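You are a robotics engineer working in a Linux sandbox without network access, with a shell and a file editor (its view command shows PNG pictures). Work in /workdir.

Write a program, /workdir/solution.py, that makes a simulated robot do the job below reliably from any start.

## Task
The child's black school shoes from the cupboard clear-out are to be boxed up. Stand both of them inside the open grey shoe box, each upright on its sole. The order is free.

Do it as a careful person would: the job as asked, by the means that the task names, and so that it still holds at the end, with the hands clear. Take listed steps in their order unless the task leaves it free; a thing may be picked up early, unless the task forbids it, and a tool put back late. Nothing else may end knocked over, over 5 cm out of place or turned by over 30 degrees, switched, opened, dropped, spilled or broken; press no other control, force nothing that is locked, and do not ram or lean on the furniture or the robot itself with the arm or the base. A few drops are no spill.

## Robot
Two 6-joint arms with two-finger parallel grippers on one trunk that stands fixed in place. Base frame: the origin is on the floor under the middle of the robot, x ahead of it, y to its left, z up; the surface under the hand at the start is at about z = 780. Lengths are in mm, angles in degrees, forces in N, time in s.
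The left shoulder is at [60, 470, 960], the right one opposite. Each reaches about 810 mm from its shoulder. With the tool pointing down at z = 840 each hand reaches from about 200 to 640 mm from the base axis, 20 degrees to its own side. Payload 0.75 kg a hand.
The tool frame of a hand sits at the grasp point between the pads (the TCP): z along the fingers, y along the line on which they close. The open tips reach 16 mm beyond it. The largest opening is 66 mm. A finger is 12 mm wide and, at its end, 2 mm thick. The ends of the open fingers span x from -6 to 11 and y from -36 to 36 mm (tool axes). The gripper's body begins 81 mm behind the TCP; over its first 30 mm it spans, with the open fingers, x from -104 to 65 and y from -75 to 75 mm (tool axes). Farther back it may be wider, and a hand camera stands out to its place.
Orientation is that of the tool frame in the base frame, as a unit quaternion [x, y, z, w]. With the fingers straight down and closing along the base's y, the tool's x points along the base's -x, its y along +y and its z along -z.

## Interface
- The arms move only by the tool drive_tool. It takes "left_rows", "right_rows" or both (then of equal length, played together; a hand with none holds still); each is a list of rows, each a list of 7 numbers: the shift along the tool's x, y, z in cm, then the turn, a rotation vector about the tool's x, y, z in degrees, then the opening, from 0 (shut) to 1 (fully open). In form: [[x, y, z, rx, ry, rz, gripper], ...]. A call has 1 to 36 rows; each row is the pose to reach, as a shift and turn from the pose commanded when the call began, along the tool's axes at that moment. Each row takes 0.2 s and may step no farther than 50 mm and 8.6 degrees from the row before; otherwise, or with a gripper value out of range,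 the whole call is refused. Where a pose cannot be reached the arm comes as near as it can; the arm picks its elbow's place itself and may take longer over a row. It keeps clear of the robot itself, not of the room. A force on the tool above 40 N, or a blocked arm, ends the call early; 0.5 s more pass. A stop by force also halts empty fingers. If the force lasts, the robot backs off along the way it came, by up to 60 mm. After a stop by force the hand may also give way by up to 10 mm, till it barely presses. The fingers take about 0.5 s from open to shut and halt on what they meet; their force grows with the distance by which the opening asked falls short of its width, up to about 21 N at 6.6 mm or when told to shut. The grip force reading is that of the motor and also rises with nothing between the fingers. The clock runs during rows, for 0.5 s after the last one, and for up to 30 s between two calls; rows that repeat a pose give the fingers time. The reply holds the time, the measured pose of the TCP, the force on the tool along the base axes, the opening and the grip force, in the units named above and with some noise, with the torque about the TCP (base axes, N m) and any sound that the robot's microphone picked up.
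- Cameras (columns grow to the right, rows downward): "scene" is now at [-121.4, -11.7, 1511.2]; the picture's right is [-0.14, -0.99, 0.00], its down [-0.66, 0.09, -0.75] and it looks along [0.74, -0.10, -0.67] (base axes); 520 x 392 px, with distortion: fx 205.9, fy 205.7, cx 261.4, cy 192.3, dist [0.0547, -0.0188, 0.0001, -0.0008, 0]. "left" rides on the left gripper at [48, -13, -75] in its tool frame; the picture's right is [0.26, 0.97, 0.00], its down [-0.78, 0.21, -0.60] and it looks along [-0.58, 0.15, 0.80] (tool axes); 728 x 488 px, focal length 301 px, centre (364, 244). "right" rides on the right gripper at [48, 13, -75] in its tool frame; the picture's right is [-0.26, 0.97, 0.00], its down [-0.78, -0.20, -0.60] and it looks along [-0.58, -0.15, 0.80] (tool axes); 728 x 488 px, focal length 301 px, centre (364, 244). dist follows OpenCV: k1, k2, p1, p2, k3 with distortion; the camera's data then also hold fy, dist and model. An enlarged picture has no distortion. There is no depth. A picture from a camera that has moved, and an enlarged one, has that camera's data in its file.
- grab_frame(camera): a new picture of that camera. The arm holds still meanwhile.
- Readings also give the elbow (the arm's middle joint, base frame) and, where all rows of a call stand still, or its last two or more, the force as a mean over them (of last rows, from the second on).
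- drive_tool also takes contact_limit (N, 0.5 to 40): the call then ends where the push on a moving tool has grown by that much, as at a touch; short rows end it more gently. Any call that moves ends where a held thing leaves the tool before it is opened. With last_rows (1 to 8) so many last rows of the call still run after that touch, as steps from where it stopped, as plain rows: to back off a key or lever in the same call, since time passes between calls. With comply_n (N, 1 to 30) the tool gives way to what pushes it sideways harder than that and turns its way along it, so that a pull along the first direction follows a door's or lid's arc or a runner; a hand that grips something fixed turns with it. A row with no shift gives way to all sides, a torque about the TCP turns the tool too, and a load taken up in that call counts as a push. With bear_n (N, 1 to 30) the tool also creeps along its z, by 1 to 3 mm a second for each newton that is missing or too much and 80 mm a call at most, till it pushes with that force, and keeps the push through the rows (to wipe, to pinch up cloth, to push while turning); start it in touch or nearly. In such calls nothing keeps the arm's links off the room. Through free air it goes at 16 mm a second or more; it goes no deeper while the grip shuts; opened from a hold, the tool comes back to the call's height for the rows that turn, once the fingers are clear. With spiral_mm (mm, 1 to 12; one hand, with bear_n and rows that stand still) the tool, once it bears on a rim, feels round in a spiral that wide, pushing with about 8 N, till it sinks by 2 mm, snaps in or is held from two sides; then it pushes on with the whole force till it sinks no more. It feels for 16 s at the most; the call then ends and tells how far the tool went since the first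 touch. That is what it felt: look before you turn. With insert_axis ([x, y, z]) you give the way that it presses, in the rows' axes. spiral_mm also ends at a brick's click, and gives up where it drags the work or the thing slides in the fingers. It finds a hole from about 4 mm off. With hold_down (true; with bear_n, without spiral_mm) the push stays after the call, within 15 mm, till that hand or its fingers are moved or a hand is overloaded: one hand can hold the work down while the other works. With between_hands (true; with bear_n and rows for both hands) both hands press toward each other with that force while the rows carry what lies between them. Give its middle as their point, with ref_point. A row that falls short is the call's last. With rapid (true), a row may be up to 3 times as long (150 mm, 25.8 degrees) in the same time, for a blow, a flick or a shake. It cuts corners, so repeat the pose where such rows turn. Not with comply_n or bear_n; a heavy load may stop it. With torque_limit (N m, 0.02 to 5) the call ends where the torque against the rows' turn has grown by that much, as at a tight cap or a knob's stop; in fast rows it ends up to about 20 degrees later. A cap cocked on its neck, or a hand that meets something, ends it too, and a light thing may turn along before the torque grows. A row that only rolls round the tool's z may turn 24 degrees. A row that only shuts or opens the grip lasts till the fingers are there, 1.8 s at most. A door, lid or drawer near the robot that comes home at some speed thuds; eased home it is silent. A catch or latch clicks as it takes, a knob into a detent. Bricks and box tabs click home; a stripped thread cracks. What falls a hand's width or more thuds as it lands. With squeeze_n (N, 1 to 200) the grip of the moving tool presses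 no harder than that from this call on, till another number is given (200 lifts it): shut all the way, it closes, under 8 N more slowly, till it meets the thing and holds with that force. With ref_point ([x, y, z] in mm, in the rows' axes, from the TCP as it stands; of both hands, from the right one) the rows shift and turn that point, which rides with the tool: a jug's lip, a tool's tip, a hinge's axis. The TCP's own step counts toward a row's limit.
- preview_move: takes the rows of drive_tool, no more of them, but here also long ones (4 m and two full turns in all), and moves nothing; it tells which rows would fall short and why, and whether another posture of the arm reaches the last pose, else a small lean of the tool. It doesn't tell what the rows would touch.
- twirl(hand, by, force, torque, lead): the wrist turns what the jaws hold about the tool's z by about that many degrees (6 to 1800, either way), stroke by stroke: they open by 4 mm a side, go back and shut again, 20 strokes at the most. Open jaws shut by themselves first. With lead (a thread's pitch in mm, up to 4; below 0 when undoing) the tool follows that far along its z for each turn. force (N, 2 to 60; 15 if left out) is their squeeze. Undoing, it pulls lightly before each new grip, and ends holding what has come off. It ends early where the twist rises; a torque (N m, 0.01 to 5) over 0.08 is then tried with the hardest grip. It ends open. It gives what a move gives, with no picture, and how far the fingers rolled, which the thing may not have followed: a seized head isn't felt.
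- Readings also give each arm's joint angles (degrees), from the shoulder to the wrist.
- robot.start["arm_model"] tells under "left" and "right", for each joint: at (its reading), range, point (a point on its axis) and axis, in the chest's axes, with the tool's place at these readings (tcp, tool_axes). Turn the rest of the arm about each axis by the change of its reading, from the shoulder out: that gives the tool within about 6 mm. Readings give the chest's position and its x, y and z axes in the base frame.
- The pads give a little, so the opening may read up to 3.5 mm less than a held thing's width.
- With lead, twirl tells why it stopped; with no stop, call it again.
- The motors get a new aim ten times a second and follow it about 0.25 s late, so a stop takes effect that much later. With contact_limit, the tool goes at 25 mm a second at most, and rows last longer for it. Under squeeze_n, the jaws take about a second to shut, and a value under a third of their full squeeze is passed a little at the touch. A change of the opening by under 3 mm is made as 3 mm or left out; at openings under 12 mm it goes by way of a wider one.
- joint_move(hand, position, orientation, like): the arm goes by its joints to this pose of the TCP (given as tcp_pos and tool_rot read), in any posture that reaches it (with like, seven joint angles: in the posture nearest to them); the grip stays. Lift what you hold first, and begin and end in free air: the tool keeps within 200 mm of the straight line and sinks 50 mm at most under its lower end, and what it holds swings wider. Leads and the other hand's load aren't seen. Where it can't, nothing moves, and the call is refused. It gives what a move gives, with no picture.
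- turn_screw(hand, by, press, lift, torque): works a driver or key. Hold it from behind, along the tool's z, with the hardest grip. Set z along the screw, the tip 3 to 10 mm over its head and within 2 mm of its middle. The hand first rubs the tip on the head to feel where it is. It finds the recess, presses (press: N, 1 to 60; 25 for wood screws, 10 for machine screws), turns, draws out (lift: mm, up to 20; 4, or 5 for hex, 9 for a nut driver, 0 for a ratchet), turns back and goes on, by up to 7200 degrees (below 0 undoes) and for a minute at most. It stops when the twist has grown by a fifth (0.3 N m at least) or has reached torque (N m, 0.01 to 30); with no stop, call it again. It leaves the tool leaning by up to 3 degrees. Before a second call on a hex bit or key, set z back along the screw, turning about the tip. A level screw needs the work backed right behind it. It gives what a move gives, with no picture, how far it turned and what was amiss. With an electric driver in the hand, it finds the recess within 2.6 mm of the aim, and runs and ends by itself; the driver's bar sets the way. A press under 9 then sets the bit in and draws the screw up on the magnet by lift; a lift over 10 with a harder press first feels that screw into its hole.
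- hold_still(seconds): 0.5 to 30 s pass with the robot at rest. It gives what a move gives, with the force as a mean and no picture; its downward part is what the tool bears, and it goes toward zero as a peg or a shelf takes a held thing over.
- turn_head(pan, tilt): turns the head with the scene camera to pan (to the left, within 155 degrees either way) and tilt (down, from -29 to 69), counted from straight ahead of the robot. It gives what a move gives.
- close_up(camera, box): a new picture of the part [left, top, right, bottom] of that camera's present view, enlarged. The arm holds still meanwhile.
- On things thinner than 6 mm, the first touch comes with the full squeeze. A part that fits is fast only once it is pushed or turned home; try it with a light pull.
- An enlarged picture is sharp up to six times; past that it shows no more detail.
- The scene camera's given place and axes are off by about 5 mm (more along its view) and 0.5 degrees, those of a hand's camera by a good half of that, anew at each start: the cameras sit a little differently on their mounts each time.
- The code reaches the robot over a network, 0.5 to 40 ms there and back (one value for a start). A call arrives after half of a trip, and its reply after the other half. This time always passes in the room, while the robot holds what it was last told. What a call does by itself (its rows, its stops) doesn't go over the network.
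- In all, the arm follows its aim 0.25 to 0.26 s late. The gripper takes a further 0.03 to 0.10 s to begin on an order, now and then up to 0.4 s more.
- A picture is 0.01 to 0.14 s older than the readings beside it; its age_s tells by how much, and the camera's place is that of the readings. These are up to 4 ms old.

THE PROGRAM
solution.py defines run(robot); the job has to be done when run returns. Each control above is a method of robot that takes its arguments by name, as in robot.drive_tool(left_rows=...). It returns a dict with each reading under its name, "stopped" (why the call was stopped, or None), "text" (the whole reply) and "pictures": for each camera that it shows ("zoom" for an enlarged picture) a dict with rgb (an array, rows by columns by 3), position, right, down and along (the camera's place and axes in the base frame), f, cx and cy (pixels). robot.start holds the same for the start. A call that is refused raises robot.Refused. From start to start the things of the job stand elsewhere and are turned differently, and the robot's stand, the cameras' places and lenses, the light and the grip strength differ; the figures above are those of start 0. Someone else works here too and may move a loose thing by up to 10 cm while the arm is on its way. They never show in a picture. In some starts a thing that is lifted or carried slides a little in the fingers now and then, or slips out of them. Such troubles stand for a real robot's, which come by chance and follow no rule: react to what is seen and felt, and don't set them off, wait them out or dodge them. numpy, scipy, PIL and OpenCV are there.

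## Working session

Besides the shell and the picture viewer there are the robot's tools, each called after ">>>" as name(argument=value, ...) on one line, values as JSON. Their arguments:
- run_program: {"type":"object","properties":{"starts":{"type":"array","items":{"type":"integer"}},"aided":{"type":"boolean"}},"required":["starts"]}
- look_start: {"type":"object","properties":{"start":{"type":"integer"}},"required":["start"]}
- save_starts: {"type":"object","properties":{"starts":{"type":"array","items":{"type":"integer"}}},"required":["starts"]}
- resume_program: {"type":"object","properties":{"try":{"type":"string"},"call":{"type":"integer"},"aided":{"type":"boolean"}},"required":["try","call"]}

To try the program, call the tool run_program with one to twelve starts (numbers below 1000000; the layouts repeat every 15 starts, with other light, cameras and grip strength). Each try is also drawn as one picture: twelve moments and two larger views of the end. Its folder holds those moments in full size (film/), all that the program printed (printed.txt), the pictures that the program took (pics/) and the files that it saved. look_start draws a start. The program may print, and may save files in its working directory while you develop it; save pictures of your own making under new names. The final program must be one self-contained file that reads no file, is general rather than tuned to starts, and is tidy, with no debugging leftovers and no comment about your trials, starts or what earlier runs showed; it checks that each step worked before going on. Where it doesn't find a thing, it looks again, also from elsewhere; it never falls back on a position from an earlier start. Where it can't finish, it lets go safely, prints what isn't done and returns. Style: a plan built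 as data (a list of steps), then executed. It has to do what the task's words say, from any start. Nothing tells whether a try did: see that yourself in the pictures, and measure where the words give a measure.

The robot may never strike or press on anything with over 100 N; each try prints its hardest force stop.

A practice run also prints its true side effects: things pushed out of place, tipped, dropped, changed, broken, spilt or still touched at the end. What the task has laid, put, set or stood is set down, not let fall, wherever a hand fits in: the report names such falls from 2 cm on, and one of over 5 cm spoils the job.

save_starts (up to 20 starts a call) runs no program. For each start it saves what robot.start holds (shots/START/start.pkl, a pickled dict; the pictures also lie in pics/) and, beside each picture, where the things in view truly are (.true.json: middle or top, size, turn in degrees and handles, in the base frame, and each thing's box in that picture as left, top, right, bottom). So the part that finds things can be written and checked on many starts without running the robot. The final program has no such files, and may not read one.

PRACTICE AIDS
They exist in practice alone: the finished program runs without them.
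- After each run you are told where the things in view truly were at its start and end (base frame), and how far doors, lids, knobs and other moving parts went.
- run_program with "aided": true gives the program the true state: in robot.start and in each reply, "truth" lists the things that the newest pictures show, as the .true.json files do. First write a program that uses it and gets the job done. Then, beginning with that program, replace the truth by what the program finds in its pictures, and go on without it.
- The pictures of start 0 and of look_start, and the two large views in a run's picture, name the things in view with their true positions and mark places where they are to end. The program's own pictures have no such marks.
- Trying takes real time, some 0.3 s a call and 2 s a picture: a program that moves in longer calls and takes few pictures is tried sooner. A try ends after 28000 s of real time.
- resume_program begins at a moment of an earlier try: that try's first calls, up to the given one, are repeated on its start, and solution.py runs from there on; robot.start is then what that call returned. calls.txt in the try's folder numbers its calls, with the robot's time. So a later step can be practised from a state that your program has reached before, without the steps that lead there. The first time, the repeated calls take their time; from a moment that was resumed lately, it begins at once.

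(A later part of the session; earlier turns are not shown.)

View /workdir/dev/a.png

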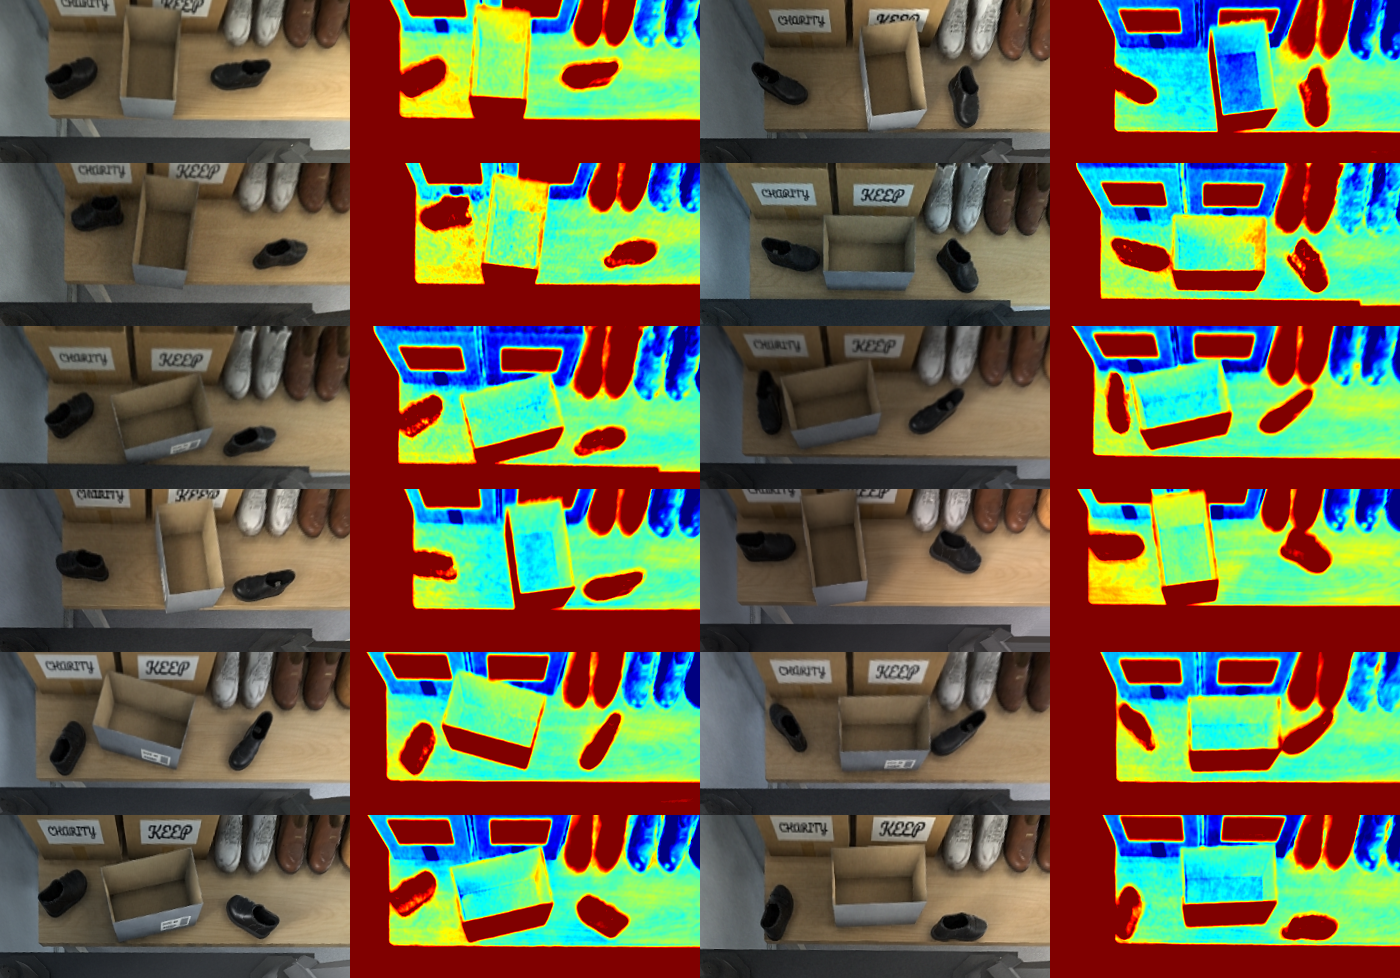

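```bash
cd /workdir; ls -la . dev runs; cat dev/p1_geometry.py
```

```text
.:
total 44
drwxr-xr-x  7 agent agent  4096 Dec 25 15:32 .
drwxr-xr-x 22 root  root   4096 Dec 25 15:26 ..
drwxr-xr-x  2 agent agent  4096 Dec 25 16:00 dev
drwxr-xr-x  2 agent agent  4096 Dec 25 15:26 pics
drwxr-xr-x 19 agent agent  4096 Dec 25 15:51 runs
drwxr-xr-x 22 agent agent  4096 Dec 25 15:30 shots
-rw-r--r--  1 agent agent 13883 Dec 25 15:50 solution.py
drwxr-xr-x  3 agent agent  4096 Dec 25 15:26 start0

dev:
total 9424
drwxr-xr-x 2 agent agent    4096 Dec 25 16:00 .
drwxr-xr-x 7 agent agent    4096 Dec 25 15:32 ..
-rw-r--r-- 1 agent agent 1706874 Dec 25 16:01 a.png
-rw-r--r-- 1 agent agent 2749656 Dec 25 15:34 b.png
-rw-r--r-- 1 agent agent    1842 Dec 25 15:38 base.py
-rw-r--r-- 1 agent agent     929 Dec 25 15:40 data.py
-rw-r--r-- 1 agent agent    6589 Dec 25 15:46 exp_lib.py
-rw-r--r-- 1 agent agent   11204 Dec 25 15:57 explib.py
-rw-r--r-- 1 agent agent    1372 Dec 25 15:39 grip.py
-rw-r--r-- 1 agent agent   17010 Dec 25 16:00 lib.py
-rw-r--r-- 1 agent agent 2529789 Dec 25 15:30 m0.png
-rw-r--r-- 1 agent agent 2530021 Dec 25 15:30 m9.png
-rw-r--r-- 1 agent agent    4615 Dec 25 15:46 p1_geometry.py
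-rw-r--r-- 1 agent agent   12395 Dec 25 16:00 p2_vision.py
-rw-r--r-- 1 agent agent   18824 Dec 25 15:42 shape.pkl
-rw-r--r-- 1 agent agent    8267 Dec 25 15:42 shape.py
-rw-r--r-- 1 agent agent     917 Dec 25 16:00 t.py
-rw-r--r-- 1 agent agent    1211 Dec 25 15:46 table.txt

runs:
total 76
drwxr-xr-x 19 agent agent 4096 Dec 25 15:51 .
drwxr-xr-x  7 agent agent 4096 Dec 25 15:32 ..
drwxr-xr-x  4 agent agent 4096 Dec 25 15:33 002_start0
drwxr-xr-x  4 agent agent 4096 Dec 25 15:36 003_start1
drwxr-xr-x  4 agent agent 4096 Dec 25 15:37 003_start10
drwxr-xr-x  4 agent agent 4096 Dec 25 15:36 003_start11
drwxr-xr-x  4 agent agent 4096 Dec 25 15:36 003_start12
drwxr-xr-x  4 agent agent 4096 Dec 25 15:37 003_start2
drwxr-xr-x  4 agent agent 4096 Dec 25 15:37 003_start3
drwxr-xr-x  4 agent agent 4096 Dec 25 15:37 003_start4
drwxr-xr-x  4 agent agent 4096 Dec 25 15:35 003_start5
drwxr-xr-x  4 agent agent 4096 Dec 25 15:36 003_start6
drwxr-xr-x  4 agent agent 4096 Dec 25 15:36 003_start7
drwxr-xr-x  4 agent agent 4096 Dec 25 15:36 003_start8
drwxr-xr-x  4 agent agent 4096 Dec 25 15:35 003_start9
drwxr-xr-x  4 agent agent 4096 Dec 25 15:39 004_start13
drwxr-xr-x  4 agent agent 4096 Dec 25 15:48 005_start1
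drwxr-xr-x  4 agent agent 4096 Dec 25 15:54 006_start14
drwxr-xr-x  4 agent agent 4096 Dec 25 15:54 006_start8
"""Stand the two black school shoes upright in the open grey shoe box.

Lengths are in mm and angles in degrees; a pose is a 4 x 4 matrix in the base frame.
"""
from collections import namedtuple
from itertools import product

import cv2
import numpy as np
from scipy.interpolate import CubicSpline
from scipy.ndimage import gaussian_filter1d
from scipy.spatial import cKDTree
from scipy.spatial.transform import Rotation

# ---------------------------------------------------------------- shapes

BENCH_Z = 780.0
BOX_OUTER = np.array([155.5, 95.5])     # half length and half width
BOX_INNER = np.array([152.0, 92.0])
BOX_HEIGHT, BOX_FLOOR = 116.0, 4.0
FULL_OPENING = 66.0

# The right-foot shoe: x to the toe, z up from the sole. Each row is one place round the shoe:
# sole edge (x, y), side (x, y, z), shoulder (x, y, z), middle of the collar's roll (x, y, z).
SHOE_TABLE = np.array([
    [-103.0, -1.2, -100.6, -0.5, 30.1, -100.1, 0.5, 50.6, -94.2, -0.8, 67.2],
    [-93.7, 20.7, -89.9, 17.9, 30.1, -89.8, 15.0, 50.1, -87.8, 14.6, 66.5],
    [-69.1, 30.3, -69.2, 27.9, 30.0, -68.8, 23.5, 49.9, -70.4, 23.3, 61.0],
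    [-36.9, 30.2, -39.0, 27.1, 30.3, -41.1, 25.8, 50.1, -43.2, 24.4, 55.4],
    [-12.1, 31.3, -8.9, 27.0, 28.9, -13.1, 25.0, 49.7, -20.8, 23.1, 56.8],
    [17.9, 39.8, 18.6, 35.9, 29.4, 5.6, 25.7, 47.6, -13.6, 22.9, 59.2],
    [58.2, 43.3, 50.5, 38.8, 28.5, 26.4, 24.3, 49.5, -2.0, 17.7, 60.6],
    [91.6, 31.1, 85.2, 24.0, 32.5, 43.0, 14.3, 47.2, 4.5, 12.4, 60.0],
    [102.8, 1.8, 92.5, -1.3, 34.1, 52.3, -1.4, 46.5, 9.0, 3.3, 59.6],
    [86.8, -25.0, 80.5, -20.3, 29.8, 43.1, -14.2, 46.9, 8.2, -10.2, 59.8],
    [55.0, -40.1, 50.5, -36.4, 28.1, 27.3, -25.5, 49.1, 0.3, -21.9, 60.5],
    [20.6, -43.2, 18.5, -39.4, 30.6, 6.8, -29.5, 48.5, -10.5, -28.6, 59.9],
    [-10.4, -38.6, -9.6, -34.7, 28.8, -13.4, -31.8, 50.1, -18.3, -30.5, 57.6],
    [-38.1, -35.0, -38.8, -33.7, 30.5, -40.8, -28.6, 50.1, -42.7, -28.4, 55.2],
    [-69.8, -31.2, -69.2, -28.0, 29.8, -69.7, -24.8, 50.0, -72.5, -23.9, 61.5],
    [-92.5, -22.6, -89.5, -19.2, 30.1, -89.5, -18.9, 50.2, -88.1, -15.1, 66.5],
])
SOLE_HEIGHT, WELT_WIDTH, COLLAR_RADIUS, TOE_SPRING = 8.9, 6.8, 3.5, 7.5


def shoe_rings(count=96):
    """The right-foot shoe's surface as closed rings, from the sole to the collar's inner edge."""
    rows = len(SHOE_TABLE)
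    spline = CubicSpline(np.arange(rows + 1), np.vstack([SHOE_TABLE, SHOE_TABLE[:1]]), bc_type="periodic")
    places = np.arange(count) * rows / count
    value, slope = spline(places), spline(places, 1)
    up = np.array([0.0, 0.0, 1.0])

    def outward(column):
        return unit(np.c_[-slope[:, column + 1], slope[:, column], np.zeros(count)])

    sole = np.c_[value[:, :2], TOE_SPRING * np.clip((value[:, 0] - 41) / 63, 0, 1) ** 2]
    collar = value[:, 8:]
    upper = CubicSpline(range(4), [sole + SOLE_HEIGHT * up - WELT_WIDTH * outward(0), value[:, 2:5], value[:, 5:8],
                                   collar + COLLAR_RADIUS * (0.6 * outward(8) - 0.8 * up)], bc_type="natural")
    roll = [collar + COLLAR_RADIUS * (np.cos(a) * outward(8) + np.sin(a) * up) for a in np.linspace(0, np.pi, 5)]
    return np.array([sole, sole + SOLE_HEIGHT / 2 * up, sole + SOLE_HEIGHT * up, *upper(np.linspace(0, 3, 13)), *roll])


# ---------------------------------------------------------------- poses

def unit(v):
    return v / (np.linalg.norm(v, axis=-1, keepdims=True) + 1e-12)


def wrap(angle):
    return (angle + 180.0) % 360.0 - 180.0


def pose(position=(0, 0, 0), rotation=np.eye(3)):
    result = np.eye(4)
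    result[:3, :3], result[:3, 3] = rotation, position
    return result


def turn(x=0.0, y=0.0, z=0.0):
    return Rotation.from_rotvec([x, y, z], degrees=True).as_matrix()


def turn_of(rotation):
    return Rotation.from_matrix(rotation[:3, :3]).as_rotvec(degrees=True)


def standing(x, y, yaw, z=BENCH_Z):
    return pose((x, y, z), turn(z=yaw))


def shifted(where, x=0.0, y=0.0, z=0.0):
    return pose((x, y, z)) @ where


def place(where, points):
    return points @ where[:3, :3].T + where[:3, 3]


def yaw_of(where):
    return np.degrees(np.arctan2(where[1, 0] - where[0, 1], where[0, 0] + where[1, 1]))


def tilt_of(where):
    return np.degrees(np.arccos(np.clip(where[2, 2], -1, 1)))


def gap_between(a, b):
    """Distance and angle from one pose to another."""
    return np.linalg.norm(a[:3, 3] - b[:3, 3]), np.linalg.norm(turn_of(a[:3, :3] @ b[:3, :3].T))


inverse = np.linalg.inv
POINT_DOWN = pose(rotation=np.diag([-1.0, 1.0, -1.0]))
SHOE_RINGS = {foot: shoe_rings() * [1, foot, 1] for foot in (1, -1)}     # 1: right foot, -1: left foot
```

```bash
cd /workdir; cat dev/p2_vision.py
```

```text
# ---------------------------------------------------------------- the gripper

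# Sections of a finger in tool axes: z, least x, greatest x, thickness behind the pad.
FINGER_SECTIONS = [(16, -6, 6, 2.5), (-36, -13, 22, 21), (-50, -15, 30, 27), (-81, -15, 30, 27)]
# Rail, camera, bracket and wrist as x, y and z ranges in tool axes.
HAND_BLOCKS = [((-24, 24), (-77, 77), (-111, -81)), ((24, 65), (-25, 25), (-95, -68)),
               ((-104, -24), (-28, 28), (-150, -81)), ((-35, 35), (-35, 35), (-240, -111))]


def finger_parts(opening):
    """Both fingers as convex pieces of eight corners each."""
    return np.array([[(x, side * (opening / 2 + y), z) for z, low, high, thick in pair
                      for x in (low, high) for y in (0, thick)]
                     for side in (1, -1) for pair in zip(FINGER_SECTIONS, FINGER_SECTIONS[1:])], float)


def hand_parts(opening):
    return np.concatenate([finger_parts(opening), [list(product(*block)) for block in HAND_BLOCKS]])


# ---------------------------------------------------------------- fitting shapes to pictures

FIXED = (0, 0, 0, 0, 0, 0)
WIDE_FIT = (22, 18, 14, 10, 7, 5, 3.5, 2.5)      # how far each round looks for an edge
NARROW_FIT = (8, 6, 4.5, 3.5, 2.5)


class Frame:
    """A pose being estimated: the belief so far, and how far off that may be along and about its own axes."""

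    def __init__(self, belief, spread=FIXED, parent=None):
        self.belief, self.parent = belief, parent
        self.spread = np.array(spread, float)
        self.change = np.zeros(6)

    @property
    def pose(self):
        own = self.belief @ pose(self.change[:3], turn(*self.change[3:]))
        return self.parent.pose @ own if self.parent else own

    def loose_chain(self):
        return ([self] if self.spread.any() else []) + (self.parent.loose_chain() if self.parent else [])


class View:
    """A picture whose camera rides on a frame."""

    def __init__(self, picture, carrier, carrier_as_read):
        axes = np.c_[picture["right"], picture["down"], picture["along"]]
        self.frame = Frame(inverse(carrier_as_read) @ pose(picture["position"], axes), parent=carrier)
        self.focal = np.array([picture["f"], picture.get("fy", picture["f"])])
        self.centre = np.array([picture["cx"], picture["cy"]])
        self.bend = picture.get("dist", (0, 0))
        self.size = np.array(picture["rgb"].shape[1::-1])
        colours = cv2.GaussianBlur(picture["rgb"].astype(np.float32), (0, 0), 0.7) + 8
        self.red = np.log(colours[..., 0])
        self.grey = np.log(colours.mean(2))
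        self.blue = np.log(colours[..., 2]) - self.red
        self.free = np.ones_like(self.red)

    def local(self, points):
        camera = self.frame.pose
        return (points - camera[:3, 3]) @ camera[:3, :3]

    def project(self, points):
        local = self.local(points)
        flat = local[..., :2] / np.maximum(local[..., 2:], 3.0)
        r2 = np.minimum((flat ** 2).sum(-1, keepdims=True), 3.0)
        return self.centre + self.focal * flat * (1 + self.bend[0] * r2 + self.bend[1] * r2 ** 2)

    def cover(self, parts, margin):
        """Masks out convex pieces, given by their corners, and so many pixels round them."""
        for part in parts:
            hull = cv2.convexHull(np.clip(self.project(part), -9000, 9000).astype(np.int32))
            cv2.fillConvexPoly(self.free, hull, 0)
            cv2.polylines(self.free, [hull], True, 0, int(2 * margin))

    def sample(self, channel, pixels):
        return cv2.remap(channel, pixels.astype(np.float32), None, cv2.INTER_LINEAR, borderMode=cv2.BORDER_REPLICATE)

    def shows(self, pixels):
        inside = ((pixels > 2) & (pixels < self.size - 3)).all(-1)
        return inside & (self.sample(self.free, np.atleast_3d(pixels.T).T).reshape(inside.shape) > 0.99)


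# Points of a shape's edges, with the direction in the picture in which the channel should rise, and by how much.
Edges = namedtuple("Edges", "points normals channel step")


def outline(pixels):
    """Which points of a projected grid of rings lie on its outline, and the outward directions there."""
    low = pixels.min((0, 1))
    zoom = 300 / max(np.ptp(pixels, axis=(0, 1)).max(), 1)
    grid = (pixels - low) * zoom + 3
    lines = np.round(grid * 16).astype(np.int32)
    canvas = np.zeros((308, 308), np.uint8)
    cv2.polylines(canvas, list(lines), True, 1, shift=4)
    cv2.polylines(canvas, list(np.ascontiguousarray(lines.swapaxes(0, 1))), False, 1, shift=4)
    border = max(cv2.findContours(canvas, cv2.RETR_EXTERNAL, cv2.CHAIN_APPROX_NONE)[0], key=len)[:, 0].astype(float)
    along = unit(gaussian_filter1d(border, 4, axis=0, order=1, mode="wrap"))[::4]
    outward = along[:, ::-1] * [-1, 1]
    grid, border = grid.reshape(-1, 2), border[::4]
    near = cKDTree(grid, balanced_tree=False, compact_nodes=False).query(border, 8)[1]
    offset = grid[near] - border[:, None]
    merit = (offset * outward[:, None]).sum(2) - 0.15 * abs((offset * along[:, None]).sum(2))
    chosen, first = np.unique(near[np.arange(len(border)), merit.argmax(1)], return_index=True)
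    return chosen, outward[first]


class ShoeShape:
    def __init__(self, frame, foot):
        self.frame, self.foot = frame, foot

    def edges(self, view):
        """The dark outline, and the collar's inner edge round the darker opening."""
        where = self.frame.pose
        rings = place(where, SHOE_RINGS[self.foot])
        pixels = np.clip(view.project(rings), -150, view.size + 150)
        chosen, outward = outline(pixels)
        found = [Edges(rings.reshape(-1, 3)[chosen], outward, view.red, 0.5)]
        if unit(view.frame.pose[:3, 3] - rings[-1].mean(0)) @ where[:3, 2] > 0.35:
            crest = pixels[-3]
            outward = unit(np.roll(crest, -1, 0) - np.roll(crest, 1, 0))[:, ::-1] * [-1, 1]
            outward *= np.sign(((crest - crest.mean(0)) * outward).sum())
            innermost = (pixels[-5:] * outward).sum(2).argmin(0) - 5
            found.append(Edges(rings[innermost, np.arange(len(crest))], outward, view.grey, 0.5))
        return found

    def hides(self, view, points):
        surface = place(self.frame.pose, SHOE_RINGS[self.foot][::2, ::3].reshape(-1, 3))
        near, far = view.local(surface), view.local(points)
        apart, nearest = cKDTree(unit(near)).query(unit(far))
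        depth = np.linalg.norm(near[nearest], axis=1)
        return (apart * depth < 9) & (depth < np.linalg.norm(far, axis=1) + 15)


def rectangle(half, z=0.0):
    return np.array([(half[0] * x, half[1] * y, z) for x, y in ((1, 1), (-1, 1), (-1, -1), (1, -1))])


class BoxShape:
    def __init__(self, frame):
        self.frame = frame

    def edges(self, view):
        """The rim's inner edge (brown to grey) and the outline (grey to brown)."""
        where = self.frame.pose
        eye = view.frame.pose[:3, 3]
        local_eye = place(inverse(where), eye)
        top, bottom = rectangle(BOX_OUTER, BOX_HEIGHT), rectangle(BOX_OUTER)
        inner = rectangle(BOX_INNER, BOX_HEIGHT)
        faces = [(local_eye - top[i]) @ (bottom[i] + bottom[i - 1]) > 0 for i in range(4)]
        lines = [(inner[i - 1], inner[i], 1) for i in range(4)]
        for i in range(4):
            ring = bottom if faces[i] else top
            lines.append((ring[i - 1], ring[i], -1))
            if faces[i] != faces[(i + 1) % 4]:
                lines.append((top[i], bottom[i], -1))
        points, normals = [], []
        for start, end, sense in lines:
            line = place(where, np.linspace(start, end, int(np.linalg.norm(end - start) / 6))[1:-1])
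            middle = place(where, np.array([0, 0, BOX_HEIGHT if sense > 0 else BOX_HEIGHT / 2]))
            across = np.cross(line[0] - eye, line[-1] - eye)
            across *= sense * np.sign(across @ (eye - middle))
            points.append(line)
            normals.append(np.tile(unit(across @ view.frame.pose[:3, :2]), (len(line), 1)))
        return [Edges(np.concatenate(points), np.concatenate(normals), view.blue, 0.16)]

    def hides(self, view, points):
        to_box = inverse(self.frame.pose)
        points, eye = place(to_box, points), place(to_box, view.frame.pose[:3, 3])
        hidden = np.zeros(len(points), bool)
        for axis, side in product((0, 1), (1, -1)):
            share = (side * (BOX_INNER[axis] + 2) - points[:, axis]) / (eye[axis] - points[:, axis] + 1e-9)
            hit = points + share[:, None] * (eye - points)
            hidden |= ((share > 0) & (share < 1) & (hit[:, 2] < BOX_HEIGHT + 4)
                       & (abs(hit[:, 1 - axis]) < BOX_OUTER[1 - axis] + 4))
        return hidden


# Where edges were found: the shape's points, the directions in space along which they were sought,
# how far along these the edges lie, and how distinct they are (0 to 1).
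Matches = namedtuple("Matches", "points directions offsets strengths")


def match_edges(view, shape, others, reach):
    blur = max(0.8, reach / 8)
    steps = np.linspace(-1, 1, 81) * (reach + 2.5 * blur)
    width = blur / (steps[1] - steps[0])
    found = [(np.zeros((0, 3)), np.zeros((0, 3)), np.zeros(0), np.zeros(0))]
    for points, normals, channel, step in shape.edges(view):
        pixels, local = view.project(points), view.local(points)
        keep = view.shows(pixels) & (local[:, 2] > 20)
        for other in others:
            keep &= ~other.hides(view, points)
        if not keep.any():
            continue
        points, normals, pixels, local = points[keep], normals[keep], pixels[keep], local[keep]
        probes = pixels[:, None] + steps[:, None] * (normals * view.focal / local[:, 2:])[:, None]
        rise = 2.5 * width * gaussian_filter1d(view.sample(channel, probes), width, order=1) / step
        rise *= view.shows(probes) & (abs(steps) <= reach)
        peak = np.clip((np.tanh(rise / 2) * (1 - 0.3 * (steps / reach) ** 2)).argmax(1), 1, len(steps) - 2)
        slant = -(normals * local[:, :2]).sum(1) / local[:, 2]
        directions = np.c_[normals, slant] @ view.frame.pose[:3, :3].T
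        strengths = np.clip(1.25 * rise[np.arange(len(peak)), peak] - 0.25, 0, 1)
        found.append((points, directions, steps[peak], strengths))
    return Matches(*map(np.concatenate, zip(*found)))


def fit(views, shapes, reaches, others=()):
    """Moves all loose frames of the views and shapes till the shapes' edges lie on those in the pictures."""
    loose = list(dict.fromkeys(frame for item in [*views, *shapes] for frame in item.frame.loose_chain()))
    firmness = np.concatenate([np.maximum(frame.spread, 1e-3) ** -2.0 for frame in loose])
    for reach in reaches:
        slopes, offsets, strengths = [], [], []
        for view, shape in product(views, shapes):
            found = match_edges(view, shape, [s for s in [*shapes, *others] if s is not shape], reach)
            columns = []
            for frame in loose:
                sign = (frame in shape.frame.loose_chain()) - (frame in view.frame.loose_chain())
                where = frame.pose
                moment = np.radians(np.cross(found.points - where[:3, 3], found.directions))
                columns += [sign * found.directions @ where[:3, :3], sign * moment @ where[:3, :3]]
            slopes.append(np.hstack(columns))
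            offsets.append(found.offsets)
            strengths.append(found.strengths)
        slopes, offsets, strengths = np.vstack(slopes), np.concatenate(offsets), np.concatenate(strengths)
        so_far = np.concatenate([frame.change for frame in loose])
        change = np.zeros_like(so_far)
        for tolerance in reach * np.array([0.6, 0.4, 0.3, 0.2, 0.15]):
            weights = strengths / (1 + ((offsets - slopes @ change) / tolerance) ** 2) / (0.6 * reach) ** 2
            change = np.linalg.solve((slopes.T * weights) @ slopes + np.diag(firmness),
                                     (slopes.T * weights) @ offsets - firmness * so_far)
        for frame, part in zip(loose, change.reshape(-1, 6)):
            frame.change = frame.change + part


def agreement(views, shape, others=()):
    """The share of the shape's visible edges that the pictures bear out; low if hardly any are visible."""
    found = [match_edges(view, shape, others, 3.0) for view in views]
    support = sum((f.strengths * np.exp(-0.5 * (f.offsets / 1.2) ** 2)).sum() for f in found)
    return support / max(sum(len(f.offsets) for f in found), 35)
```

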